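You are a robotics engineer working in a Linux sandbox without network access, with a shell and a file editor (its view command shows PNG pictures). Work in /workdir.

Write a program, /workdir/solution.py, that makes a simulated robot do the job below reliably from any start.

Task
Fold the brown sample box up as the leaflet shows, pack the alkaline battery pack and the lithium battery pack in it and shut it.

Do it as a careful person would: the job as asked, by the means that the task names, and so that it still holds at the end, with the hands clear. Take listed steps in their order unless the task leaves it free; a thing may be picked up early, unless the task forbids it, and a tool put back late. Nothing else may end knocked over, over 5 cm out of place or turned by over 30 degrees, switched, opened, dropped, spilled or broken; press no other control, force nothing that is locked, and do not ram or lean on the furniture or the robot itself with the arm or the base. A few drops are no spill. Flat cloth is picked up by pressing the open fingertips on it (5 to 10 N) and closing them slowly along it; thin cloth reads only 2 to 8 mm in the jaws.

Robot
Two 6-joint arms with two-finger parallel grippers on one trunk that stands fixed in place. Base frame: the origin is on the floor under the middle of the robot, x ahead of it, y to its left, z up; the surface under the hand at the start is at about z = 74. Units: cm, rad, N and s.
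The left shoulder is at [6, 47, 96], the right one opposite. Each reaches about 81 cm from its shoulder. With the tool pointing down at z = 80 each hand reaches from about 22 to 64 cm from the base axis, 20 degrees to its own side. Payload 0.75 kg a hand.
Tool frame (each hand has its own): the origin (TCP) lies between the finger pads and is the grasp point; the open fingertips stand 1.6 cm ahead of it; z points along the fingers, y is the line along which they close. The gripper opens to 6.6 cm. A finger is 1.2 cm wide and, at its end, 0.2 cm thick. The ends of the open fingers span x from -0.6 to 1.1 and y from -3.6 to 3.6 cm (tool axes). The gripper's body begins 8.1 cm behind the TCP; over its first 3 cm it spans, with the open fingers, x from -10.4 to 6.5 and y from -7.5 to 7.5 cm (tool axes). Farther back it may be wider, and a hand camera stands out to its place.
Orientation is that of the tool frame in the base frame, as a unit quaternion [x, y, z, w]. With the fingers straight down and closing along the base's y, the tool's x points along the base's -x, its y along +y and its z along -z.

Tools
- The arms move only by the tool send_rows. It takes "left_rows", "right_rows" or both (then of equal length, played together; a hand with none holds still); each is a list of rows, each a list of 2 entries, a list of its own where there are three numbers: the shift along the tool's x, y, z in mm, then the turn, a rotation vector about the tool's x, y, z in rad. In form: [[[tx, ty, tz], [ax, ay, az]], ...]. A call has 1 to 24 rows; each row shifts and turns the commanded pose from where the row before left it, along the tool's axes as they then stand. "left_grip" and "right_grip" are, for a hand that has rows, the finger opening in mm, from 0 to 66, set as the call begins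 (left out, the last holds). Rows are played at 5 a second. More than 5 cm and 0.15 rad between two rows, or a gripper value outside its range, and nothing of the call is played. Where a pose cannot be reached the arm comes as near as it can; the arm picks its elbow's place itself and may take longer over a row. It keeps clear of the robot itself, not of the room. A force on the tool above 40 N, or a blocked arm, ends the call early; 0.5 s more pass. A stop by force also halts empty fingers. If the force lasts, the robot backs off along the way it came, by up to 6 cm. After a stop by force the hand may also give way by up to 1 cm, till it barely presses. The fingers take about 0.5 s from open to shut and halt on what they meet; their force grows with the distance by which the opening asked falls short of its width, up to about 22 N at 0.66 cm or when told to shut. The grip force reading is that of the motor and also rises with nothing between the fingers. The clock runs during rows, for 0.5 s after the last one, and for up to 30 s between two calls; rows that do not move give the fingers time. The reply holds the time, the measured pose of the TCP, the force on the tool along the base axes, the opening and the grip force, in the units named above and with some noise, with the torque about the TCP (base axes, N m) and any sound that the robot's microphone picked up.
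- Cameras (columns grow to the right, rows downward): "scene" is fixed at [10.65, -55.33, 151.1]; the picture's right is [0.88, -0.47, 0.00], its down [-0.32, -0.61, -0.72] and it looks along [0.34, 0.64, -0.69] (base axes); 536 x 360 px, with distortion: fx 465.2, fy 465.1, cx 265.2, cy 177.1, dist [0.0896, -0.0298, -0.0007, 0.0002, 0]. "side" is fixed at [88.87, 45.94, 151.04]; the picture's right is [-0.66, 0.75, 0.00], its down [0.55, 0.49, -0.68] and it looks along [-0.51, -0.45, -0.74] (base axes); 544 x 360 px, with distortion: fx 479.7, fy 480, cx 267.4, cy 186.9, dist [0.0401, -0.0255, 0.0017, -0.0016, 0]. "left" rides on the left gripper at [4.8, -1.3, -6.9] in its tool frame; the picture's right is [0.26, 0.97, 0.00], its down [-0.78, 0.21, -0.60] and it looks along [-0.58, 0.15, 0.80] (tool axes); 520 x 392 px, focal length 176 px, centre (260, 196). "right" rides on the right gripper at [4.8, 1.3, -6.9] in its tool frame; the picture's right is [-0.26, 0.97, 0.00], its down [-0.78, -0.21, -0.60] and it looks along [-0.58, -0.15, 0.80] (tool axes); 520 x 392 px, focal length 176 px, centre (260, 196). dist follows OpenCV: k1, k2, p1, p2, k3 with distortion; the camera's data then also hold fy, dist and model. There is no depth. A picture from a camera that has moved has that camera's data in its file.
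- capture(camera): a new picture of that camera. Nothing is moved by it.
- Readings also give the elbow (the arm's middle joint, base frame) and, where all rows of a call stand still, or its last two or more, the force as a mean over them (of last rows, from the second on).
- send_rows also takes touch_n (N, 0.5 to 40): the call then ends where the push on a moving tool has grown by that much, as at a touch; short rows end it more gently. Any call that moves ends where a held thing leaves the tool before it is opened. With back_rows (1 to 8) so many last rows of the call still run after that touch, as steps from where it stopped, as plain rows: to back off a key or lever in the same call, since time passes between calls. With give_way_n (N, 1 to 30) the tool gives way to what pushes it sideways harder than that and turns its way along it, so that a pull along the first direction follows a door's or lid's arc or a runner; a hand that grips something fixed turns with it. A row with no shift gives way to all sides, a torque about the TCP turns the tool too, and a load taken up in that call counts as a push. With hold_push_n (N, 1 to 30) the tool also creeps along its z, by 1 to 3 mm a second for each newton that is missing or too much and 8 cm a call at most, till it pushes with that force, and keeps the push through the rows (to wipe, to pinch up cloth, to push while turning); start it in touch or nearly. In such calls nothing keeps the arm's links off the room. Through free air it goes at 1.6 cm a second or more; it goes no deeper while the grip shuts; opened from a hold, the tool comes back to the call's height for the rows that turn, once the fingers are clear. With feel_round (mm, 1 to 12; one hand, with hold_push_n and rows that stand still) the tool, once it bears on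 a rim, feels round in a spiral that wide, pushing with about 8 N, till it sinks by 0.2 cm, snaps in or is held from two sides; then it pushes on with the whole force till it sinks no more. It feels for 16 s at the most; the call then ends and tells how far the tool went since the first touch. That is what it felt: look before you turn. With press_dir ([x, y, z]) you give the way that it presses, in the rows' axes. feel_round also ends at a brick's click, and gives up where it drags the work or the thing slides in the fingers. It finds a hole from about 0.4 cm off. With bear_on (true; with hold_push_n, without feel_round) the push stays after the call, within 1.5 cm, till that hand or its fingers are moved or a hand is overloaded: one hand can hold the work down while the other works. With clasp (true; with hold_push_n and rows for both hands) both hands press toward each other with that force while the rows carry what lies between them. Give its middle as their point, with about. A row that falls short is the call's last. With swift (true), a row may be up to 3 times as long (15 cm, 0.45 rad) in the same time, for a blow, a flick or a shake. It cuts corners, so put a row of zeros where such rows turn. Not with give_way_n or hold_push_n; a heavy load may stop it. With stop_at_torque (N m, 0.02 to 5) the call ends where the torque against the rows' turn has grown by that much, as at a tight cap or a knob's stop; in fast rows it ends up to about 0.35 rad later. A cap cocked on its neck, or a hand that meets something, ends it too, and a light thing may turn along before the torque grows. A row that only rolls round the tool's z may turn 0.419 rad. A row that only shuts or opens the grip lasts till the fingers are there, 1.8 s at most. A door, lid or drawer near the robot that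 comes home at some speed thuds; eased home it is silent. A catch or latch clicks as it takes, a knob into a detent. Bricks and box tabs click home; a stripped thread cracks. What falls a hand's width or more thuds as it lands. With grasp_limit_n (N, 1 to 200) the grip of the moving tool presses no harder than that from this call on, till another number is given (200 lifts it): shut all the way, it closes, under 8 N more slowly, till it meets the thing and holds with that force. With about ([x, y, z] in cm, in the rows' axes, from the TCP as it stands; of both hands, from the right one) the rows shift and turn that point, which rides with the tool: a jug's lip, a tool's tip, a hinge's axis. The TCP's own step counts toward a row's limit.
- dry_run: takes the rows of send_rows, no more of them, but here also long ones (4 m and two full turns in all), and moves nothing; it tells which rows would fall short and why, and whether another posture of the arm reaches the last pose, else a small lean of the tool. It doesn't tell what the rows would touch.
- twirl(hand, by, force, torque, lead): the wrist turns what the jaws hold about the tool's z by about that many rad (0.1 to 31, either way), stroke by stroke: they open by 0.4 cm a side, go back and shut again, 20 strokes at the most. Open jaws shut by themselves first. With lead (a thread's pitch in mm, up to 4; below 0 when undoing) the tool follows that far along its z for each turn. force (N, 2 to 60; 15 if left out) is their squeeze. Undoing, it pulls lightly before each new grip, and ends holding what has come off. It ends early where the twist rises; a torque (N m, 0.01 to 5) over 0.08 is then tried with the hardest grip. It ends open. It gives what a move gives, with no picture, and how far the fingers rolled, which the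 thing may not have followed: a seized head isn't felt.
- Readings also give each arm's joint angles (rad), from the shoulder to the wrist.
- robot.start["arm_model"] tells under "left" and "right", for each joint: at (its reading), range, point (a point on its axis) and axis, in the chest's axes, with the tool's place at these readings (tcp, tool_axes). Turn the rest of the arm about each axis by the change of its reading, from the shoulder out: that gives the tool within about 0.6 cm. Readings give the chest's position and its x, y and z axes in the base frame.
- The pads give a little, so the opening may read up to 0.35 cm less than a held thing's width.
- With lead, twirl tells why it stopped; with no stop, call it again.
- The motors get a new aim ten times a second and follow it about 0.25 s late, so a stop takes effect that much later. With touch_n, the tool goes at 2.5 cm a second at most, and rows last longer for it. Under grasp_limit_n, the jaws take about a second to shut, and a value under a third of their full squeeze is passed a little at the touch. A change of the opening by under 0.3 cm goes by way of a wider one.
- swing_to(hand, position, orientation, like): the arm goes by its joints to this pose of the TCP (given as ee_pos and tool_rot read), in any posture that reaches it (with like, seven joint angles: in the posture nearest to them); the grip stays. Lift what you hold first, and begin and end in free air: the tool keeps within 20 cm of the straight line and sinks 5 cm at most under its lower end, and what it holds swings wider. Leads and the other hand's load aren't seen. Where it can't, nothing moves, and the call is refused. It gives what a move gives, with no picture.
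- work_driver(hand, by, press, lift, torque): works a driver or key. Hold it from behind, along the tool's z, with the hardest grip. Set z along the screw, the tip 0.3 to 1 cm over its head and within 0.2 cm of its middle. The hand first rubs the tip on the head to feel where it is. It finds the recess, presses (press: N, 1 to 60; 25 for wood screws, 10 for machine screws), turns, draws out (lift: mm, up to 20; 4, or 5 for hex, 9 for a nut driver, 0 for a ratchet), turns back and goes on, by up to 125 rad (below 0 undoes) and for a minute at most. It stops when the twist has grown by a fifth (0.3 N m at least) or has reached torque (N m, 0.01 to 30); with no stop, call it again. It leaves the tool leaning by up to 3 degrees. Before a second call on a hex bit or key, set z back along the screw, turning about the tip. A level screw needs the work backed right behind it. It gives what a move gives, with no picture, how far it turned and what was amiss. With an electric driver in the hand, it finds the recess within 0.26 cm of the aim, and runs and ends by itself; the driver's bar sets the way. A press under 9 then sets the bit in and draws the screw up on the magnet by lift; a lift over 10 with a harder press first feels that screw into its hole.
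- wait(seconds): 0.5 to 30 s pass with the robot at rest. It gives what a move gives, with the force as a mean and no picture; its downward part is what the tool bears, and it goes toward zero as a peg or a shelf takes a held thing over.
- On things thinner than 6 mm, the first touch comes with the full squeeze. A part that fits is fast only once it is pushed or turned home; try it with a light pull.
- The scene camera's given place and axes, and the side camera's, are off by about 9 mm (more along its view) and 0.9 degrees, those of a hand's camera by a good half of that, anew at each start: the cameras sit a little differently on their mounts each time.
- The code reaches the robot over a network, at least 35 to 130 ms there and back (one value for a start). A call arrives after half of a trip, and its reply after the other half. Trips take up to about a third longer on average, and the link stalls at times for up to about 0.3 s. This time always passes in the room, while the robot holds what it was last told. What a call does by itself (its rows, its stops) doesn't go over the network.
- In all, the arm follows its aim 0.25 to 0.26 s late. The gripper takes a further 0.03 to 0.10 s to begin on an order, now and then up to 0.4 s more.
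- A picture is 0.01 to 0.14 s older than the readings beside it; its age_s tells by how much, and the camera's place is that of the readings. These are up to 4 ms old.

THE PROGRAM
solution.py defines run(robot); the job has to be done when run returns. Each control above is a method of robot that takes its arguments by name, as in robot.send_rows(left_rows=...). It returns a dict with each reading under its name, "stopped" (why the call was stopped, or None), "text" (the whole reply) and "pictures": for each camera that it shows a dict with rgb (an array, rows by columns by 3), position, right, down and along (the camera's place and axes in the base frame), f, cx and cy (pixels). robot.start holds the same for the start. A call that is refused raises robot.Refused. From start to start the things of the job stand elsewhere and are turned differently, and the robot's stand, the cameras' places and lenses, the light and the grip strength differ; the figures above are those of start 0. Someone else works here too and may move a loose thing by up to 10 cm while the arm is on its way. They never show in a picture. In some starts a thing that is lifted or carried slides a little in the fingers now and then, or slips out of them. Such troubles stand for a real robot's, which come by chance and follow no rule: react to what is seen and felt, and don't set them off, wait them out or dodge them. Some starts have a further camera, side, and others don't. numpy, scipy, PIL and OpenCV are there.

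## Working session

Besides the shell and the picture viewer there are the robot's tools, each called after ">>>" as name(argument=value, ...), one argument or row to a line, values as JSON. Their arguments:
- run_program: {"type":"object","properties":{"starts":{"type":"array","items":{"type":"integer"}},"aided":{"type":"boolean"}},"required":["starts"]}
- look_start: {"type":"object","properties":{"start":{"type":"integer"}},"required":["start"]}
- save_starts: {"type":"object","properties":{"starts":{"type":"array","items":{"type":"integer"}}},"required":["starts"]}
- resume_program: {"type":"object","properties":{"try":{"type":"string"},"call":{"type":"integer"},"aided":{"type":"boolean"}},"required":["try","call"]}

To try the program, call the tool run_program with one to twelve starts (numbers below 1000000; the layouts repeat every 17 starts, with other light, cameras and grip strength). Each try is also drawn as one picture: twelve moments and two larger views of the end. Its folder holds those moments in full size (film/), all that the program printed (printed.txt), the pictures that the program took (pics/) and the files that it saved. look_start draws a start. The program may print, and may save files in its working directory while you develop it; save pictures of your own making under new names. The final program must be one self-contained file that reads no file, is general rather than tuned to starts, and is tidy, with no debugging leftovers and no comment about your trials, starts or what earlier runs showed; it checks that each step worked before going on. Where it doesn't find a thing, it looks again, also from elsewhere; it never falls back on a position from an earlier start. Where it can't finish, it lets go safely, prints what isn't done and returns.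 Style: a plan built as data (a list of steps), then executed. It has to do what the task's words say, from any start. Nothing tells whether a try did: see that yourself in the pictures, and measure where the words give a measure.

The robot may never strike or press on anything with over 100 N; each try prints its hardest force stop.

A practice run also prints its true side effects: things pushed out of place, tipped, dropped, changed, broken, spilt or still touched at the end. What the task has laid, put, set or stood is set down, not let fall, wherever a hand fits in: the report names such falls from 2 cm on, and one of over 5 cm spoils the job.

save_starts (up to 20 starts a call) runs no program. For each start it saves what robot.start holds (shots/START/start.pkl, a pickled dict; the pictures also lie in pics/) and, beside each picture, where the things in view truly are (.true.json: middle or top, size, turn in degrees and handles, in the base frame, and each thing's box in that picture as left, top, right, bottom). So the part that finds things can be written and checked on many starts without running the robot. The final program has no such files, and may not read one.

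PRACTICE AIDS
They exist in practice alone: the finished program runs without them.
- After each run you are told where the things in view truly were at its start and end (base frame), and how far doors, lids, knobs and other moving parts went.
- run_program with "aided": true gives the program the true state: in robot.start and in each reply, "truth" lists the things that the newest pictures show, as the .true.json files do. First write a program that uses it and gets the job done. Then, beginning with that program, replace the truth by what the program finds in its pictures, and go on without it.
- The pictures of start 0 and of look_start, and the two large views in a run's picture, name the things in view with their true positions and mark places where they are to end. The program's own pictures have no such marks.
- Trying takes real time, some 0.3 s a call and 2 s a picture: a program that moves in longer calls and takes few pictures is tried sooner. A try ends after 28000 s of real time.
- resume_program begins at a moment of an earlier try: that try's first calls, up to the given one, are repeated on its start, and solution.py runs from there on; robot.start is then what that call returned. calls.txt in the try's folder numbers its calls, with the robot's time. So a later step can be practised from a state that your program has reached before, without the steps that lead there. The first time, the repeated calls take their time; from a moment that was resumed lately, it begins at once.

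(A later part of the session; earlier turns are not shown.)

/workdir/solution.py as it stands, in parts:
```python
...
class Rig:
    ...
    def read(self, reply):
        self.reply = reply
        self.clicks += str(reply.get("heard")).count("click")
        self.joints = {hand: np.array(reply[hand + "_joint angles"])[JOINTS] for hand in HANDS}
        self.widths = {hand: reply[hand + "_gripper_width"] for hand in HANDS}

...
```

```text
truly, at the end (base frame, cm): brown sample box inside top [37.9, 1.2, 74.3], turned -179.0 degrees; brown sample box wall top middle [37.8, 8.8, 77.8], turned to 91.5 degrees (shut 90.0, open 0.0); brown sample box front wall middle [37.8, 9.1, 76.0], turned to 89.2 degrees (shut 90.0, open 0.0); brown sample box inner wall middle [37.8, 8.4, 76.0], turned to 87.4 degrees (shut 90.0, open 0.0); brown sample box lid flap middle [37.8, 7.9, 76.2], turned to 84.1 degrees (shut 90.0, open 0.0); brown sample box back wall middle [38.0, -6.4, 76.0], turned to 86.0 degrees (shut 90.0, open 0.0); brown sample box lid middle [37.9, 0.6, 77.7], turned to 94.9 degrees (shut 90.0, open 0.0); brown sample box left lid wing middle [45.7, 1.0, 76.3], turned to 87.1 degrees (shut 90.0, open 0.0); brown sample box right lid wing middle [30.1, 0.8, 76.3], turned to 87.1 degrees (shut 90.0, open 0.0); brown sample box left side middle [46.1, 1.5, 76.0], turned to 89.4 degrees (shut 90.0, open 0.0); brown sample box right side middle [29.7, 1.3, 76.0], turned to 89.9 degrees (shut 90.0, open 0.0); yellow t-shirt middle [60.7, 28.6, 75.1], its own corners (two of the hem, then the upper outer ends) [[73.0, 27.7, 75.3], [70.9, 21.3, 74.9], [61.9, 20.9, 74.9], [65.9, 34.7, 75.1]], the middle of its top edge [72.9, 25.4, 74.9], 27% lying open; box leaflet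 middle [69.9, -24.6, 87.3], turned -88.0 degrees
truly, parts that move: brown sample box right side turns from 90 (shut) to 0 (open) degrees: 0 at the start, 0 to 158.3 on the way, 89.9 at the end; brown sample box back wall turns from 90 (shut) to 0 (open) degrees: -0 at the start, -0.1 to 90.7 on the way, 86 at the end; brown sample box right back ear turns from 90 (shut) to 0 (open) degrees: 0 at the start, -71.3 to 156.2 on the way, 89.2 at the end; brown sample box front wall turns from 90 (shut) to 0 (open) degrees: -0 at the start, -0.3 to 90.7 on the way, 89.2 at the end; brown sample box right front ear turns from 90 (shut) to 0 (open) degrees: 0 at the start, -71.3 to 157 on the way, 89.5 at the end; brown sample box wall top turns from 90 (shut) to 0 (open) degrees: 0 at the start, -0.4 to 98.5 on the way, 91.5 at the end; brown sample box inner wall turns from 90 (shut) to 0 (open) degrees: 0 at the start, 0 to 109.4 on the way, 87.4 at the end; brown sample box left side turns from 90 (shut) to 0 (open) degrees: 0 at the start, 0 to 141.2 on the way, 89.4 at the end
DONE #643 t1407 37.9 1.4 -179 | F:89 T:92 I:87 B:86 L:95 P:84 s+:90 w+:87 e++:89 e+-:90 s-:89 w-:87 e-+:89 e--:89

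start 94: the program ran to its end; ended at 1240 s after 571 calls; force stops 0; side effects: none; picture: runs/075_start94/film.png
truly, at the start (base frame, cm): brown sample box middle [43.9, -8.9, 74.1], turned 159.0 degrees; alkaline battery pack middle [45.5, 14.6, 74.9], turned -46.0 degrees; brown sample box inside top [43.8, -9.0, 74.3], turned 159.0 degrees; lithium battery pack middle [58.8, 21.3, 74.9], turned 162.0 degrees; brown sample box right back ear middle [31.2, -14.2, 74.1], turned to 0.0 degrees (shut 90.0, open 0.0); brown sample box right side middle [34.5, -5.3, 74.1], turned to 0.0 degrees (shut 90.0, open 0.0); brown sample box back wall middle [40.5, -17.8, 74.1], turned to -0.0 degrees (shut 90.0, open 0.0); brown sample box right lid wing middle [28.7, -23.2, 74.1], turned to 0.0 degrees (shut 90.0, open 0.0); brown sample box lid middle [37.3, -26.2, 74.1], turned to -0.0 degrees (shut 90.0, open 0.0); brown sample box right front ear middle [37.9, 3.6, 74.1], turned to 0.0 degrees (shut 90.0, open 0.0); brown sample box front wall middle [47.2, 0.0, 74.1], turned to -0.0 degrees (shut 90.0, open 0.0); brown sample box left back ear middle [49.9, -21.2, 74.1], turned to 0.0 degrees (shut 90.0, open 0.0); brown sample box left side middle [53.2, -12.4, 74.1], turned to 0.0 degrees (shut 90.0, open 0.0); brown sample box wall top middle [48.0, 2.1, 74.1], turned to 0.0 degrees (shut 90.0, open 0.0); brown sample box inner wall middle [48.8, 4.1, 74.1], turned to 0.0 degrees (shut 90.0, open 0.0); brown sample box left lid wing middle [45.7, -29.7, 74.1], turned to 0.0 degrees (shut 90.0, open 0.0)
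truly, at the end (base frame, cm): brown sample box inside top [37.8, 2.8, 74.3], turned 179.0 degrees; brown sample box wall top middle [37.9, 10.4, 77.8], turned to 92.2 degrees (shut 90.0, open 0.0); brown sample box front wall middle [37.9, 10.7, 76.0], turned to 89.2 degrees (shut 90.0, open 0.0); brown sample box inner wall middle [37.9, 10.0, 76.0], turned to 86.7 degrees (shut 90.0, open 0.0); brown sample box lid flap middle [37.9, 9.5, 75.7], turned to 84.2 degrees (shut 90.0, open 0.0); brown sample box back wall middle [37.7, -4.7, 76.0], turned to 87.4 degrees (shut 90.0, open 0.0); brown sample box lid middle [37.8, 2.3, 77.5], turned to 95.2 degrees (shut 90.0, open 0.0); brown sample box left side middle [46.0, 2.9, 76.0], turned to 89.5 degrees (shut 90.0, open 0.0); brown sample box right side middle [29.7, 3.1, 76.0], turned to 90.2 degrees (shut 90.0, open 0.0); brown sample box left lid wing middle [45.5, 2.4, 76.1], turned to 88.2 degrees (shut 90.0, open 0.0); brown sample box right lid wing middle [30.1, 2.6, 76.1], turned to 88.1 degrees (shut 90.0, open 0.0); box leaflet middle [68.5, -14.8, 87.3], turned -88.0 degrees; yellow t-shirt middle [61.5, 37.0, 75.1], its own corners (two of the hem, then the upper outer ends) [[73.5, 39.4, 75.3], [73.3, 32.8, 74.9], [64.7, 30.0, 74.9], [64.8, 44.2, 75.1]], the middle of its top edge [74.0, 37.2, 74.8], 27% lying open
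truly, parts that move: brown sample box right back ear turns from 90 (shut) to 0 (open) degrees: 0 at the start, -75 to 156.2 on the way, 90.1 at the end; brown sample box right side turns from 90 (shut) to 0 (open) degrees: 0 at the start, 0 to 159.4 on the way, 90.2 at the end; brown sample box back wall turns from 90 (shut) to 0 (open) degrees: -0 at the start, -0.8 to 90.7 on the way, 87.4 at the end; brown sample box right lid wing turns from 90 (shut) to 0 (open) degrees: 0 at the start, -0.6 to 149.6 on the way, 88.1 at the end; brown sample box lid turns from 90 (shut) to 0 (open) degrees: -0 at the start, -10.1 to 95.2 on the way, 95.2 at the end; brown sample box right front ear turns from 90 (shut) to 0 (open) degrees: 0 at the start, -75 to 158.1 on the way, 89.5 at the end; brown sample box front wall turns from 90 (shut) to 0 (open) degrees: -0 at the start, -0.1 to 90.8 on the way, 89.2 at the end; brown sample box left back ear turns from 90 (shut) to 0 (open) degrees: 0 at the start, -19.7 to 147.2 on the way, 89.3 at the end
pack the lithium battery pack: the fingers have missed the blue pack
DONE #567 t1232 37.8 3.0 179 | F:89 T:92 I:87 B:87 L:95 P:84 s+:90 w+:88 e++:90 e+-:90 s-:90 w-:88 e-+:89 e--:89

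start 96: the program ran to its end; ended at 1436 s after 644 calls; force stops 3, the hardest at 44 N; side effects: none; picture: runs/075_start96/film.png
truly, at the start (base frame, cm): brown sample box middle [41.4, -7.9, 74.1], turned 146.0 degrees; alkaline battery pack middle [35.6, 21.5, 74.9], turned 10.0 degrees; brown sample box inside top [41.3, -8.1, 74.3], turned 146.0 degrees; lithium battery pack middle [47.3, 12.8, 74.9], turned -179.0 degrees; brown sample box back wall middle [36.0, -15.8, 74.1], turned to -0.0 degrees (shut 90.0, open 0.0); brown sample box right back ear middle [27.9, -10.1, 74.1], turned to 0.0 degrees (shut 90.0, open 0.0); brown sample box lid middle [30.9, -23.2, 74.1], turned to -0.0 degrees (shut 90.0, open 0.0); brown sample box right lid wing middle [23.3, -18.3, 74.1], turned to 0.0 degrees (shut 90.0, open 0.0); brown sample box right side middle [33.2, -2.2, 74.1], turned to 0.0 degrees (shut 90.0, open 0.0); brown sample box right front ear middle [38.6, 5.6, 74.1], turned to 0.0 degrees (shut 90.0, open 0.0); brown sample box left back ear middle [44.3, -21.4, 74.1], turned to 0.0 degrees (shut 90.0, open 0.0); brown sample box left lid wing middle [38.3, -28.5, 74.1], turned to 0.0 degrees (shut 90.0, open 0.0); brown sample box left side middle [49.7, -13.6, 74.1], turned to 0.0 degrees (shut 90.0, open 0.0); brown sample box lid flap middle [26.1, -30.2, 74.1], turned to 0.0 degrees (shut 90.0, open 0.0); brown sample box front wall middle [46.8, -0.1, 74.1], turned to -0.0 degrees (shut 90.0, open 0.0); brown sample box inner wall middle [49.3, 3.5, 74.1], turned to 0.0 degrees (shut 90.0, open 0.0)
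truly, at the end (base frame, cm): brown sample box inside top [37.6, 4.8, 74.3], turned -176.0 degrees; brown sample box wall top middle [37.1, 12.3, 77.8], turned to 92.8 degrees (shut 90.0, open 0.0); brown sample box front wall middle [37.1, 12.6, 76.0], turned to 89.3 degrees (shut 90.0, open 0.0); brown sample box inner wall middle [37.1, 12.0, 76.0], turned to 87.7 degrees (shut 90.0, open 0.0); brown sample box back wall middle [38.1, -2.8, 76.0], turned to 87.9 degrees (shut 90.0, open 0.0); brown sample box lid flap middle [37.2, 11.5, 75.7], turned to 82.8 degrees (shut 90.0, open 0.0); brown sample box lid middle [37.7, 4.3, 77.5], turned to 94.8 degrees (shut 90.0, open 0.0); brown sample box left side middle [45.8, 5.5, 76.0], turned to 89.4 degrees (shut 90.0, open 0.0); brown sample box left lid wing middle [45.4, 5.0, 76.1], turned to 89.1 degrees (shut 90.0, open 0.0); brown sample box right side middle [29.5, 4.4, 76.0], turned to 89.4 degrees (shut 90.0, open 0.0); brown sample box right lid wing middle [29.9, 4.0, 76.1], turned to 86.9 degrees (shut 90.0, open 0.0); box leaflet middle [68.7, -13.1, 87.3], turned -88.0 degrees; yellow t-shirt middle [61.5, 36.9, 75.1], its own corners (two of the hem, then the upper outer ends) [[73.5, 39.3, 75.3], [73.3, 32.8, 74.9], [64.7, 29.9, 74.9], [64.8, 44.2, 75.1]], the middle of its top edge [74.0, 37.2, 74.8], 27% lying open
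truly, parts that move: brown sample box back wall turns from 90 (shut) to 0 (open) degrees: -0 at the start, -1 to 90.7 on the way, 87.9 at the end; brown sample box right back ear turns from 90 (shut) to 0 (open) degrees: 0 at the start, -27.7 to 148.8 on the way, 89.3 at the end; brown sample box lid turns from 90 (shut) to 0 (open) degrees: -0 at the start, -54.6 to 94.8 on the way, 94.8 at the end; brown sample box right lid wing turns from 90 (shut) to 0 (open) degrees: 0 at the start, -2.9 to 145.7 on the way, 86.9 at the end; brown sample box right side turns from 90 (shut) to 0 (open) degrees: 0 at the start, 0 to 145.5 on the way, 89.4 at the end; brown sample box right front ear turns from 90 (shut) to 0 (open) degrees: 0 at the start, -27.8 to 144.3 on the way, 89.4 at the end; brown sample box left back ear turns from 90 (shut) to 0 (open) degrees: 0 at the start, -22.5 to 146.3 on the way, 89.3 at the end; brown sample box left lid wing turns from 90 (shut) to 0 (open) degrees: 0 at the start, 0 to 151.2 on the way, 89.1 at the end
fold the near side up: a move was stopped: stopped in row 13 (left hand): the force on the tool passed its limit at 40 N (the readings are from after 
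fold the near side up: a move was stopped: stopped in row 6 (left hand): the force on the tool passed its limit at 40 N (the readings are from after t
roll the inner wall over the ears till its tabs click: a move was stopped: stopped in row 8 (left hand): the force on the tool passed its limit at 44 
DONE #640 t1429 37.6 5.0 -176 | F:89 T:93 I:88 B:88 L:95 P:83 s+:89 w+:87 e++:89 e+-:89 s-:89 w-:89 e-+:89 e--:89

start 97: the program ran to its end; ended at 1201 s after 559 calls; force stops 0; side effects: none; picture: runs/075_start97/film.png
truly, at the start (base frame, cm): brown sample box middle [42.1, -7.4, 74.1], turned 150.0 degrees; alkaline battery pack middle [33.9, 17.1, 74.9], turned 36.0 degrees; brown sample box inside top [42.0, -7.6, 74.3], turned 150.0 degrees; lithium battery pack middle [49.0, 21.0, 74.9], turned 166.0 degrees; brown sample box back wall middle [37.3, -15.7, 74.1], turned to -0.0 degrees (shut 90.0, open 0.0); brown sample box right back ear middle [28.7, -10.7, 74.1], turned to 0.0 degrees (shut 90.0, open 0.0); brown sample box right side middle [33.4, -2.4, 74.1], turned to 0.0 degrees (shut 90.0, open 0.0); brown sample box right lid wing middle [24.9, -19.2, 74.1], turned to 0.0 degrees (shut 90.0, open 0.0); brown sample box lid middle [32.9, -23.5, 74.1], turned to 0.0 degrees (shut 90.0, open 0.0); brown sample box left back ear middle [46.0, -20.6, 74.1], turned to 0.0 degrees (shut 90.0, open 0.0); brown sample box right front ear middle [38.2, 5.9, 74.1], turned to 0.0 degrees (shut 90.0, open 0.0); brown sample box left side middle [50.8, -12.4, 74.1], turned to 0.0 degrees (shut 90.0, open 0.0); brown sample box left lid wing middle [40.6, -28.3, 74.1], turned to 0.0 degrees (shut 90.0, open 0.0); brown sample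 box front wall middle [46.9, 0.8, 74.1], turned to -0.0 degrees (shut 90.0, open 0.0); brown sample box lid flap middle [28.6, -30.9, 74.1], turned to 0.0 degrees (shut 90.0, open 0.0); brown sample box wall top middle [47.9, 2.7, 74.1], turned to 0.0 degrees (shut 90.0, open 0.0)
truly, at the end (base frame, cm): brown sample box inside top [38.4, 2.2, 74.3], turned -178.0 degrees; brown sample box wall top middle [38.2, 9.8, 77.8], turned to 93.4 degrees (shut 90.0, open 0.0); brown sample box front wall middle [38.2, 10.1, 76.0], turned to 89.2 degrees (shut 90.0, open 0.0); brown sample box inner wall middle [38.2, 9.4, 76.0], turned to 85.5 degrees (shut 90.0, open 0.0); brown sample box lid flap middle [38.3, 8.9, 75.8], turned to 82.7 degrees (shut 90.0, open 0.0); brown sample box back wall middle [38.6, -5.4, 76.0], turned to 86.2 degrees (shut 90.0, open 0.0); brown sample box lid middle [38.5, 1.7, 77.5], turned to 96.4 degrees (shut 90.0, open 0.0); brown sample box left side middle [46.6, 2.6, 76.0], turned to 89.7 degrees (shut 90.0, open 0.0); brown sample box right side middle [30.3, 2.2, 76.0], turned to 89.7 degrees (shut 90.0, open 0.0); brown sample box right lid wing middle [30.7, 1.7, 76.1], turned to 87.0 degrees (shut 90.0, open 0.0); box leaflet middle [69.4, -6.4, 87.3], turned -89.0 degrees; yellow t-shirt middle [61.5, 41.9, 75.1], its own corners (two of the hem, then the upper outer ends) [[73.5, 44.3, 75.3], [73.3, 37.8, 74.9], [64.7, 34.9, 74.9], [64.8, 49.2, 75.1]], the middle of its top edge [74.0, 42.2, 74.8], 27% lying open
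truly, parts that move: brown sample box back wall turns from 90 (shut) to 0 (open) degrees: -0 at the start, -0.1 to 90.7 on the way, 86.2 at the end; brown sample box right back ear turns from 90 (shut) to 0 (open) degrees: 0 at the start, -38.7 to 154.9 on the way, 89.2 at the end; brown sample box right side turns from 90 (shut) to 0 (open) degrees: 0 at the start, 0 to 149 on the way, 89.7 at the end; brown sample box right lid wing turns from 90 (shut) to 0 (open) degrees: 0 at the start, 0 to 147.3 on the way, 87 at the end; brown sample box lid turns from 90 (shut) to 0 (open) degrees: 0 at the start, -16.4 to 96.5 on the way, 96.4 at the end; brown sample box left back ear turns from 90 (shut) to 0 (open) degrees: 0 at the start, -34 to 150.3 on the way, 89.2 at the end; brown sample box right front ear turns from 90 (shut) to 0 (open) degrees: 0 at the start, -38.7 to 156.9 on the way, 89.5 at the end; brown sample box left side turns from 90 (shut) to 0 (open) degrees: 0 at the start, -0.3 to 147.9 on the way, 89.7 at the end
DONE #555 t1194 38.4 2.4 -178 | F:89 T:93 I:86 B:86 L:96 P:83 s+:90 w+:87 e++:89 e+-:90 s-:90 w-:88 e-+:89 e--:90

start 98: the program ran to its end; ended at 1175 s after 553 calls; force stops 0; side effects: none; picture: runs/075_start98/film.png
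truly, at the start (base frame, cm): brown sample box middle [46.1, -11.6, 74.1], turned -177.0 degrees; alkaline battery pack middle [32.9, 20.4, 74.9], turned -158.0 degrees; brown sample box inside top [46.1, -11.8, 74.3], turned -177.0 degrees; lithium battery pack middle [49.7, 18.4, 74.9], turned 37.0 degrees; brown sample box right side middle [36.1, -12.1, 74.1], turned to 0.0 degrees (shut 90.0, open 0.0); brown sample box right back ear middle [36.6, -21.5, 74.1], turned to 0.0 degrees (shut 90.0, open 0.0); brown sample box right front ear middle [35.7, -2.5, 74.1], turned to 0.0 degrees (shut 90.0, open 0.0); brown sample box back wall middle [46.6, -21.1, 74.1], turned to -0.0 degrees (shut 90.0, open 0.0); brown sample box right lid wing middle [37.9, -30.8, 74.1], turned to 0.0 degrees (shut 90.0, open 0.0); brown sample box front wall middle [45.7, -2.1, 74.1], turned to -0.0 degrees (shut 90.0, open 0.0); brown sample box wall top middle [45.6, 0.1, 74.1], turned to 0.0 degrees (shut 90.0, open 0.0); brown sample box lid middle [47.0, -30.1, 74.1], turned to -0.0 degrees (shut 90.0, open 0.0); brown sample box inner wall middle [45.5, 2.3, 74.1], turned to 0.0 degrees (shut 90.0, open 0.0); brown sample box left side middle [56.1, -11.1, 74.1], turned to 0.0 degrees (shut 90.0, open 0.0); brown sample box left back ear middle [56.5, -20.6, 74.1], turned to 0.0 degrees (shut 90.0, open 0.0); brown sample box left front ear middle [55.7, -1.5, 74.1], turned to 0.0 degrees (shut 90.0, open 0.0)
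truly, at the end (base frame, cm): brown sample box inside top [38.0, 1.5, 74.3], turned -178.0 degrees; brown sample box wall top middle [37.7, 9.0, 77.8], turned to 93.4 degrees (shut 90.0, open 0.0); brown sample box back wall middle [38.2, -6.1, 76.0], turned to 86.2 degrees (shut 90.0, open 0.0); brown sample box front wall middle [37.7, 9.3, 76.0], turned to 89.2 degrees (shut 90.0, open 0.0); brown sample box inner wall middle [37.7, 8.6, 76.0], turned to 85.5 degrees (shut 90.0, open 0.0); brown sample box lid flap middle [37.7, 8.2, 75.8], turned to 82.6 degrees (shut 90.0, open 0.0); brown sample box lid middle [38.0, 0.9, 77.5], turned to 96.4 degrees (shut 90.0, open 0.0); brown sample box left side middle [46.1, 2.0, 76.0], turned to 89.7 degrees (shut 90.0, open 0.0); brown sample box left lid wing middle [45.7, 1.4, 76.1], turned to 88.7 degrees (shut 90.0, open 0.0); brown sample box right side middle [29.8, 1.4, 76.0], turned to 90.1 degrees (shut 90.0, open 0.0); brown sample box right lid wing middle [30.2, 0.8, 76.1], turned to 87.9 degrees (shut 90.0, open 0.0); box leaflet middle [69.9, -3.5, 87.3], turned -92.0 degrees; yellow t-shirt middle [61.5, 41.9, 75.1], its own corners (two of the hem, then the upper outer ends) [[73.5, 44.3, 75.3], [73.3, 37.8, 74.9], [64.7, 34.9, 74.9], [64.8, 49.2, 75.1]], the middle of its top edge [74.0, 42.2, 74.8], 27% lying open
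truly, parts that move: brown sample box right side turns from 90 (shut) to 0 (open) degrees: 0 at the start, 0 to 156.1 on the way, 90.1 at the end; brown sample box right back ear turns from 90 (shut) to 0 (open) degrees: 0 at the start, -63.7 to 152.8 on the way, 89.2 at the end; brown sample box right front ear turns from 90 (shut) to 0 (open) degrees: 0 at the start, -63.8 to 150.9 on the way, 89.5 at the end; brown sample box back wall turns from 90 (shut) to 0 (open) degrees: -0 at the start, -0.1 to 90.7 on the way, 86.2 at the end; brown sample box right lid wing turns from 90 (shut) to 0 (open) degrees: 0 at the start, -1.1 to 149.4 on the way, 87.9 at the end; brown sample box front wall turns from 90 (shut) to 0 (open) degrees: -0 at the start, -0.2 to 90.8 on the way, 89.2 at the end; brown sample box wall top turns from 90 (shut) to 0 (open) degrees: 0 at the start, 0 to 99.6 on the way, 93.4 at the end; brown sample box lid turns from 90 (shut) to 0 (open) degrees: -0 at the start, -9.2 to 96.5 on the way, 96.4 at the end
DONE #549 t1168 38.0 1.7 -178 | F:89 T:93 I:86 B:86 L:96 P:83 s+:90 w+:88 e++:89 e+-:90 s-:90 w-:89 e-+:89 e--:90

start 103: the program ran to its end; ended at 1217 s after 570 calls; force stops 0; side effects: none; picture: runs/075_start103/film.png
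truly, at the start (base frame, cm): brown sample box middle [39.4, -12.5, 74.1], turned 158.0 degrees; alkaline battery pack middle [33.2, 9.8, 74.9], turned 153.0 degrees; brown sample box inside top [39.4, -12.6, 74.3], turned 158.0 degrees; lithium battery pack middle [45.1, 14.9, 74.9], turned -114.0 degrees; brown sample box right front ear middle [33.7, 0.1, 74.1], turned to 0.0 degrees (shut 90.0, open 0.0); brown sample box back wall middle [35.9, -21.3, 74.1], turned to -0.0 degrees (shut 90.0, open 0.0); brown sample box inner wall middle [44.5, 0.4, 74.1], turned to 0.0 degrees (shut 90.0, open 0.0); brown sample box wall top middle [43.7, -1.6, 74.1], turned to 0.0 degrees (shut 90.0, open 0.0); brown sample box lid middle [32.6, -29.7, 74.1], turned to 0.0 degrees (shut 90.0, open 0.0); brown sample box front wall middle [42.9, -3.6, 74.1], turned to -0.0 degrees (shut 90.0, open 0.0); brown sample box right back ear middle [26.7, -17.6, 74.1], turned to 0.0 degrees (shut 90.0, open 0.0); brown sample box left back ear middle [45.2, -24.9, 74.1], turned to 0.0 degrees (shut 90.0, open 0.0); brown sample box right lid wing middle [24.0, -26.6, 74.1], turned to 0.0 degrees (shut 90.0, open 0.0); brown sample box left lid wing middle [40.9, -33.3, 74.1], turned to 0.0 degrees (shut 90.0, open 0.0); brown sample box right side middle [30.1, -8.8, 74.1], turned to 0.0 degrees (shut 90.0, open 0.0); brown sample box left side middle [48.7, -16.2, 74.1], turned to 0.0 degrees (shut 90.0, open 0.0)
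truly, at the end (base frame, cm): brown sample box inside top [38.7, 1.3, 74.3], turned -178.0 degrees; brown sample box wall top middle [38.4, 8.8, 77.8], turned to 93.1 degrees (shut 90.0, open 0.0); brown sample box front wall middle [38.4, 9.1, 76.0], turned to 89.2 degrees (shut 90.0, open 0.0); brown sample box back wall middle [39.0, -6.3, 76.0], turned to 87.5 degrees (shut 90.0, open 0.0); brown sample box inner wall middle [38.4, 8.4, 76.0], turned to 85.8 degrees (shut 90.0, open 0.0); brown sample box lid flap middle [38.4, 8.0, 75.7], turned to 84.3 degrees (shut 90.0, open 0.0); brown sample box lid middle [38.7, 0.8, 77.5], turned to 95.2 degrees (shut 90.0, open 0.0); brown sample box right side middle [30.5, 1.1, 76.0], turned to 90.5 degrees (shut 90.0, open 0.0); brown sample box right lid wing middle [30.9, 0.7, 76.1], turned to 87.4 degrees (shut 90.0, open 0.0); brown sample box left side middle [46.8, 1.8, 76.0], turned to 89.5 degrees (shut 90.0, open 0.0); brown sample box left lid wing middle [46.4, 1.3, 76.1], turned to 88.0 degrees (shut 90.0, open 0.0); box leaflet middle [69.4, -12.9, 87.3], turned -85.0 degrees; yellow t-shirt middle [61.5, 32.0, 75.1], its own corners (two of the hem, then the upper outer ends) [[73.5, 34.4, 75.3], [73.3, 27.8, 74.9], [64.7, 25.0, 74.9], [64.8, 39.2, 75.1]], the middle of its top edge [74.0, 32.2, 74.8], 27% lying open
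truly, parts that move: brown sample box right front ear turns from 90 (shut) to 0 (open) degrees: 0 at the start, -34.2 to 151.8 on the way, 89.5 at the end; brown sample box back wall turns from 90 (shut) to 0 (open) degrees: -0 at the start, -0.8 to 90.8 on the way, 87.5 at the end; brown sample box inner wall turns from 90 (shut) to 0 (open) degrees: 0 at the start, 0 to 110.9 on the way, 85.8 at the end; brown sample box wall top turns from 90 (shut) to 0 (open) degrees: 0 at the start, 0 to 98.9 on the way, 93.1 at the end; brown sample box lid turns from 90 (shut) to 0 (open) degrees: 0 at the start, -12.6 to 95.2 on the way, 95.2 at the end; brown sample box front wall turns from 90 (shut) to 0 (open) degrees: -0 at the start, -0.2 to 90.9 on the way, 89.2 at the end; brown sample box right back ear turns from 90 (shut) to 0 (open) degrees: 0 at the start, -34.1 to 159.3 on the way, 91.7 at the end; brown sample box left back ear turns from 90 (shut) to 0 (open) degrees: 0 at the start, -72.4 to 159.9 on the way, 90.9 at the end
DONE #566 t1211 38.7 1.4 -178 | F:89 T:93 I:86 B:88 L:95 P:84 s+:90 w+:87 e++:92 e+-:90 s-:90 w-:88 e-+:91 e--:89

start 141: the program ran to its end; ended at 1245 s after 574 calls; force stops 0; side effects: none; picture: runs/075_start141/film.png
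truly, at the start (base frame, cm): brown sample box middle [33.8, -14.9, 74.1], turned 1.0 degrees; alkaline battery pack middle [31.4, 23.9, 74.9], turned -98.0 degrees; brown sample box inside top [33.8, -14.7, 74.3], turned 1.0 degrees; lithium battery pack middle [45.2, 20.2, 74.9], turned -84.0 degrees; brown sample box lid flap middle [33.4, 12.2, 74.1], turned to 0.0 degrees (shut 90.0, open 0.0); brown sample box left side middle [23.7, -15.0, 74.1], turned to 0.0 degrees (shut 90.0, open 0.0); brown sample box back wall middle [33.6, -5.4, 74.1], turned to -0.0 degrees (shut 90.0, open 0.0); brown sample box lid middle [33.5, 3.6, 74.1], turned to -0.0 degrees (shut 90.0, open 0.0); brown sample box front wall middle [33.9, -24.4, 74.1], turned to -0.0 degrees (shut 90.0, open 0.0); brown sample box right side middle [43.8, -14.8, 74.1], turned to 0.0 degrees (shut 90.0, open 0.0); brown sample box left lid wing middle [24.4, 3.7, 74.1], turned to 0.0 degrees (shut 90.0, open 0.0); brown sample box wall top middle [33.9, -26.6, 74.1], turned to 0.0 degrees (shut 90.0, open 0.0); brown sample box left back ear middle [23.6, -5.6, 74.1], turned to 0.0 degrees (shut 90.0, open 0.0); brown sample box left front ear middle [23.9, -24.6, 74.1], turned to 0.0 degrees (shut 90.0, open 0.0); brown sample box inner wall middle [33.9, -28.8, 74.1], turned to 0.0 degrees (shut 90.0, open 0.0); brown sample box right back ear middle [43.6, -5.3, 74.1], turned to 0.0 degrees (shut 90.0, open 0.0)
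truly, at the end (base frame, cm): brown sample box inside top [38.2, -0.7, 74.3], turned 1.0 degrees; brown sample box wall top middle [38.3, -8.3, 77.8], turned to 91.4 degrees (shut 90.0, open 0.0); brown sample box back wall middle [38.2, 6.8, 76.0], turned to 87.1 degrees (shut 90.0, open 0.0); brown sample box front wall middle [38.3, -8.6, 76.0], turned to 89.2 degrees (shut 90.0, open 0.0); brown sample box inner wall middle [38.3, -7.9, 76.0], turned to 87.6 degrees (shut 90.0, open 0.0); brown sample box lid flap middle [38.3, -7.4, 75.7], turned to 83.7 degrees (shut 90.0, open 0.0); brown sample box lid middle [38.2, -0.2, 77.5], turned to 95.6 degrees (shut 90.0, open 0.0); brown sample box right side middle [46.4, -0.8, 76.0], turned to 89.6 degrees (shut 90.0, open 0.0); brown sample box left side middle [30.1, -1.0, 76.0], turned to 89.8 degrees (shut 90.0, open 0.0); brown sample box right lid wing middle [46.0, -0.3, 76.1], turned to 87.8 degrees (shut 90.0, open 0.0); brown sample box left lid wing middle [30.5, -0.5, 76.1], turned to 87.0 degrees (shut 90.0, open 0.0); box leaflet middle [64.9, -12.3, 87.3], turned -91.0 degrees; yellow t-shirt middle [56.5, 36.9, 75.1], its own corners (two of the hem, then the upper outer ends) [[68.5, 39.3, 75.3], [68.3, 32.8, 74.9], [59.7, 29.9, 74.9], [59.8, 44.2, 75.1]], the middle of its top edge [69.0, 37.2, 74.8], 27% lying open
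truly, parts that move: brown sample box lid flap turns from 90 (shut) to 0 (open) degrees: 0 at the start, -39.1 to 110.9 on the way, 83.7 at the end; brown sample box left side turns from 90 (shut) to 0 (open) degrees: 0 at the start, 0 to 159.1 on the way, 89.8 at the end; brown sample box back wall turns from 90 (shut) to 0 (open) degrees: -0 at the start, -0.1 to 90.8 on the way, 87.1 at the end; brown sample box lid turns from 90 (shut) to 0 (open) degrees: -0 at the start, -25.6 to 95.6 on the way, 95.6 at the end; brown sample box front wall turns from 90 (shut) to 0 (open) degrees: -0 at the start, -0.2 to 90.8 on the way, 89.2 at the end; brown sample box right side turns from 90 (shut) to 0 (open) degrees: 0 at the start, -0.1 to 154.7 on the way, 89.6 at the end; brown sample box left lid wing turns from 90 (shut) to 0 (open) degrees: 0 at the start, -2 to 147 on the way, 87 at the end; brown sample box wall top turns from 90 (shut) to 0 (open) degrees: 0 at the start, 0 to 98.6 on the way, 91.4 at the end
DONE #570 t1238 38.2 -0.9 1 | F:89 T:91 I:88 B:87 L:96 P:84 s+:90 w+:88 e++:92 e+-:89 s-:90 w-:87 e-+:92 e--:90
```

```bash
cd /workdir; cp dev/old/v9/solution.txt solution.py; for f in runs/075_*/log.txt; do echo "$(basename $(dirname $f)): $(grep -E '^STEP.*attempt [1-9]' $f | awk '{printf "%s ", $2}')"; done
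```

```text
075_start103: 0 1 2 
075_start141: 0 2 
075_start82: 0 1 22 
075_start83: 0 2 4 4 8 16 22 
075_start89: 0 2 4 3 4 4 25 
075_start91: 0 22 
075_start92: 0 1 2 3 20 
075_start93: 0 2 8 11 20 22 
075_start94: 0 11 24 
075_start96: 0 1 5 10 10 11 16 20 
075_start97: 0 1 2 
075_start98: 0 2 
```

```bash
cd /workdir; ls; ls dev; md5sum solution.py dev/old/v9/solution.txt dev/old/v10/solution.txt; cat dev/[a-j]_*.py | md5sum; wc -l solution.py
```

```text
__pycache__
dev
pics
runs
shots
solution.py
start0
v
a_geom.py
an8.py
an9.py
b_arm.py
build.sh
c_world.py
clear.py
col.py
col2.py
col3.py
d_fit.py
devlib.py
e_move.py
ev.py
ev2.py
ev3.py
fp.py
fp2.py
fp3.py
fp4.py
fp5.py
fr.py
g_hands.py
gw.py
h_steps.py
hg.py
i_packs.py
j_plan.py
l2.sh
l3.sh
lg.sh
lidst.py
m1.py
m2.py
m3.py
mkmark.py
mock.py
mont.py
mv.py
o1.py
o2.py
o3.py
old
old_find.txt
ov.py
pin.py
pk.py
pk2.py
probe.py
rec.py
shares.py
st.sh
sub.py
t1.py
t2.py
t3.py
t4.py
t5.py
t6.py
t7.py
tuck.py
tw.py
x10.py
x11.py
x12.py
x13.py
x14.py
x8.py
xinj.py
xlib.py
xp.py
f8a591155a12b2965af3bfac9de71bf9  solution.py
f8a591155a12b2965af3bfac9de71bf9  dev/old/v9/solution.txt
632fb62e90e7f139f8af58047d7ac32e  dev/old/v10/solution.txt
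632fb62e90e7f139f8af58047d7ac32e  -
2025 solution.py
```

```bash
cd /workdir; for s in 83 96; do echo "== $s"; awk '/STEP 16/,/STEP 17/' runs/075_start$s/log.txt | cut -c1-220 | head -50; done
```

```text
== 83
STEP 16 roll the inner wall over the ears till its tabs click attempt 0 #387 t918 38.4 0.1 -179 | F:51 T:53 B:3 s+:88 e++:90 e+-:85 s-:84 e-+:90 e--:90
   BIAS -0.30 0.25 0.01
   look -0.3 0.1 -0.3 err[] #390 t929 38.4 0.1 -179 | F:51 T:53 B:3 s+:88 e++:90 e+-:85 s-:84 e-+:90 e--:90
  l -0.3 -7.6 3.9 e -0.2 0.6 1.1 F 6 -10 13 #391 t932 38.5 0.3 -179 | F:84 T:55 B:3 s+:88 e++:90 e+-:85 s-:84 e-+:90 e--:90
  l -0.3 -6.9 3.8 e -0.2 0.5 1.2 F 9 -15 18 #392 t934 38.5 0.3 -179 | F:92 T:54 B:3 s+:87 e++:90 e+-:85 s-:84 e-+:90 e--:90
  l -0.3 -6.6 3.6 e -0.2 0.4 1.0 F 7 -11 18 #393 t935 38.5 0.3 -179 | F:92 T:63 B:3 s+:87 e++:90 e+-:85 s-:83 e-+:90 e--:90
  l -0.3 -6.4 2.9 e -0.2 0.4 1.4 F 10 -13 23 #394 t937 38.6 0.3 -179 | F:92 T:71 I:10 B:3 s+:87 e++:90 e+-:85 s-:84 e-+:90 e--:90
  !! 396 stopped in row 8 (left hand): the force on the tool passed its limit at 45 N (the readings are from after the 
PRINT roll the inner wall over the ears till its tabs click: a move was stopped: stopped in row 8 (left hand): the force on the tool passed its limit at 45 N (the readings are from after the stop); the commanded pose is 
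   check -0.4 -0.0 -0.0 err[T:-17 I:24 e+-:7] #407 t956 38.7 0.2 -179 | F:53 T:55 I:12 B:3 s+:88 e++:90 e+-:85 s-:84 e-+:90 e--:90
STEP 16 roll the inner wall over the ears till its tabs click attempt 1 #407 t956 38.7 0.2 -179 | F:53 T:55 I:12 B:3 s+:88 e++:90 e+-:85 s-:84 e-+:90 e--:90
   BIAS -0.05 0.01 0.01
   look -0.4 -0.0 0.2 err[T:-17 I:24 e+-:8] #410 t985 38.7 0.2 -179 | F:53 T:55 I:12 B:3 s+:88 e++:90 e+-:85 s-:84 e-+:90 e--:90
  r -0.1 5.5 0.7 e -0.1 -0.1 -0.2 F -2 -2 19 #411 t988 38.7 0.2 -179 | F:53 T:55 I:12 B:3 s+:88 e++:90 e+-:85 s-:84 e-+:90 e--:90
   look -0.2 -0.1 0.3 err[T:-16 I:24 e+-:8] #414 t993 38.7 0.2 -179 | F:53 T:55 I:12 B:3 s+:88 e++:90 e+-:85 s-:84 e-+:90 e--:90
  l -0.1 -7.8 3.9 e 0.0 0.7 1.1 F 7 -10 12 #415 t996 38.6 0.1 -178 | F:80 T:55 I:12 s+:88 e++:90 e+-:88 s-:84 e-+:90 e--:90
  l -0.1 -7.1 3.8 e 0.1 0.7 1.1 F 8 -13 15 #416 t998 38.6 0.1 -178 | F:91 T:54 I:12 s+:87 e++:90 e+-:96 s-:84 e-+:90 e--:95
  l -0.1 -6.8 3.6 e 0.2 0.2 -0.0 F 5 -7 4 #417 t1000 38.6 -0.1 -179 | F:83 T:78 I:19 s+:87 e++:90 e+-:89 s-:85 e-+:90 e--:91
  l -0.1 -6.6 2.9 e 0.2 0.0 -0.3 F 6 -8 8 #418 t1001 38.6 -0.1 -178 | F:87 T:98 I:27 s+:90 e++:90 e+-:90 s-:92 e-+:90 e--:92
  !! 420 stopped in row 3 (left hand): the held thing left the tool; the commanded pose is now the measured one
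  !! 428 heard: click, click
   check -0.3 -0.2 0.1 err[e+-:4 e--:-5] #438 t1038 38.8 -0.1 -179 | F:89 T:80 I:99 B:3 s+:90 e++:90 e+-:90 s-:88 e-+:90 e--:89
STEP 17 lift the lid off the table attempt 0 #438 t1038 38.8 -0.1 -179 | F:89 T:80 I:99 B:3 s+:90 e++:90 e+-:90 s-:88 e-+:90 e--:89
== 96
STEP 16 roll the inner wall over the ears till its tabs click attempt 0 #371 t846 38.7 2.2 178 | F:51 T:50 s+:79 e++:75 e+-:84 s-:82 e-+:85 e--:92
   BIAS -0.02 -0.35 -0.07
   look -0.0 -0.9 -0.4 err[e++:10 e--:-9] #374 t855 38.7 2.1 178 | F:51 T:50 s+:79 e++:75 e+-:84 s-:82 e-+:85 e--:92
  l -0.0 -8.2 3.8 e 0.1 0.4 0.3 F 6 -7 6 #375 t858 38.8 2.3 179 | F:73 T:77 I:3 s+:79 e++:75 e+-:86 s-:82 e-+:85 e--:92
  l -0.0 -7.5 3.8 e 0.1 0.4 0.3 F 6 -7 6 #376 t859 38.8 2.3 179 | F:82 T:76 I:3 s+:79 e++:75 e+-:99 s-:82 e-+:85 e--:92
  l -0.0 -7.2 3.5 e 0.1 0.4 0.4 F 7 -5 9 #377 t861 38.8 2.3 179 | F:90 T:74 I:8 s+:82 e++:75 e+-:112 s-:84 e-+:85 e--:102
  l -0.0 -7.0 2.8 e -0.2 0.1 1.3 F 11 -17 23 #378 t863 38.8 2.3 179 | F:92 T:73 I:16 s+:84 e++:75 e+-:115 s-:85 e-+:85 e--:104
  !! 380 stopped in row 8 (left hand): the force on the tool passed its limit at 44 N (the readings are from after the 
PRINT roll the inner wall over the ears till its tabs click: a move was stopped: stopped in row 8 (left hand): the force on the tool passed its limit at 44 N (the readings are from after the stop); the commanded pose is 
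   check -0.1 -0.6 -0.2 err[T:-18 I:24 e++:4 e--:-8] #391 t882 38.9 2.2 178 | F:53 T:54 I:7 s+:79 e++:75 e+-:84 s-:84 e-+:85 e--:92
STEP 16 roll the inner wall over the ears till its tabs click attempt 1 #391 t882 38.9 2.2 178 | F:53 T:54 I:7 s+:79 e++:75 e+-:84 s-:84 e-+:85 e--:92
   BIAS 0.06 -0.02 -0.03
   look 0.1 -0.6 -0.2 err[T:-18 I:24 e++:4 e+-:4 e--:-8] #394 t914 38.9 2.2 178 | F:53 T:54 I:7 s+:79 e++:75 e+-:84 s-:84 e-+:85 e--:92
  r 0.1 5.5 0.6 e -0.1 -0.1 -0.1 F 2 -1 19 #395 t917 38.9 2.3 179 | F:52 T:54 I:7 s+:79 e++:75 e+-:84 s-:84 e-+:85 e--:92
   look -0.1 -1.0 -1.3 err[T:-19 I:24 e++:4 e+-:4 e--:-8] #398 t923 38.9 2.2 179 | F:52 T:54 I:7 s+:79 e++:75 e+-:84 s-:84 e-+:85 e--:92
  l 0.1 -7.9 3.9 e 0.0 0.5 0.3 F 6 -7 5 #399 t926 38.4 1.6 179 | F:70 T:74 I:9 s+:79 e++:75 e+-:84 s-:84 e-+:85 e--:92
  l 0.1 -7.2 3.8 e 0.1 0.5 0.1 F 6 -6 6 #400 t927 38.4 1.6 179 | F:79 T:74 I:9 s+:79 e++:75 e+-:94 s-:84 e-+:85 e--:92
  l 0.1 -6.9 3.5 e -0.1 0.5 0.4 F 6 -5 9 #401 t929 38.4 1.6 179 | F:88 T:73 I:13 s+:82 e++:75 e+-:108 s-:84 e-+:85 e--:96
  l 0.1 -6.6 2.8 e -0.3 0.3 1.1 F 11 -14 22 #402 t930 38.4 1.6 179 | F:92 T:75 I:18 s+:86 e++:75 e+-:115 s-:86 e-+:85 e--:102
  !! 411 heard: click, click
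   check 0.2 -0.8 0.1 err[s+:-6 s-:-5 e--:-7] #421 t966 38.4 1.9 179 | F:89 T:81 I:98 s+:88 e++:75 e+-:89 s-:88 e-+:85 e--:89
STEP 17 lift the lid off the table attempt 0 #421 t966 38.4 1.9 179 | F:89 T:81 I:98 s+:88 e++:75 e+-:89 s-:88 e-+:85 e--:89
```

```bash
cd /workdir/dev; cat [a-j]_*.py > ../solution.py; cd ..; md5sum solution.py; python -c "import ast;ast.parse(open('solution.py').read())"; grep -n -i "truth\|open(\|\.save\|debug" solution.py | head
```

```text
632fb62e90e7f139f8af58047d7ac32e  solution.py
```

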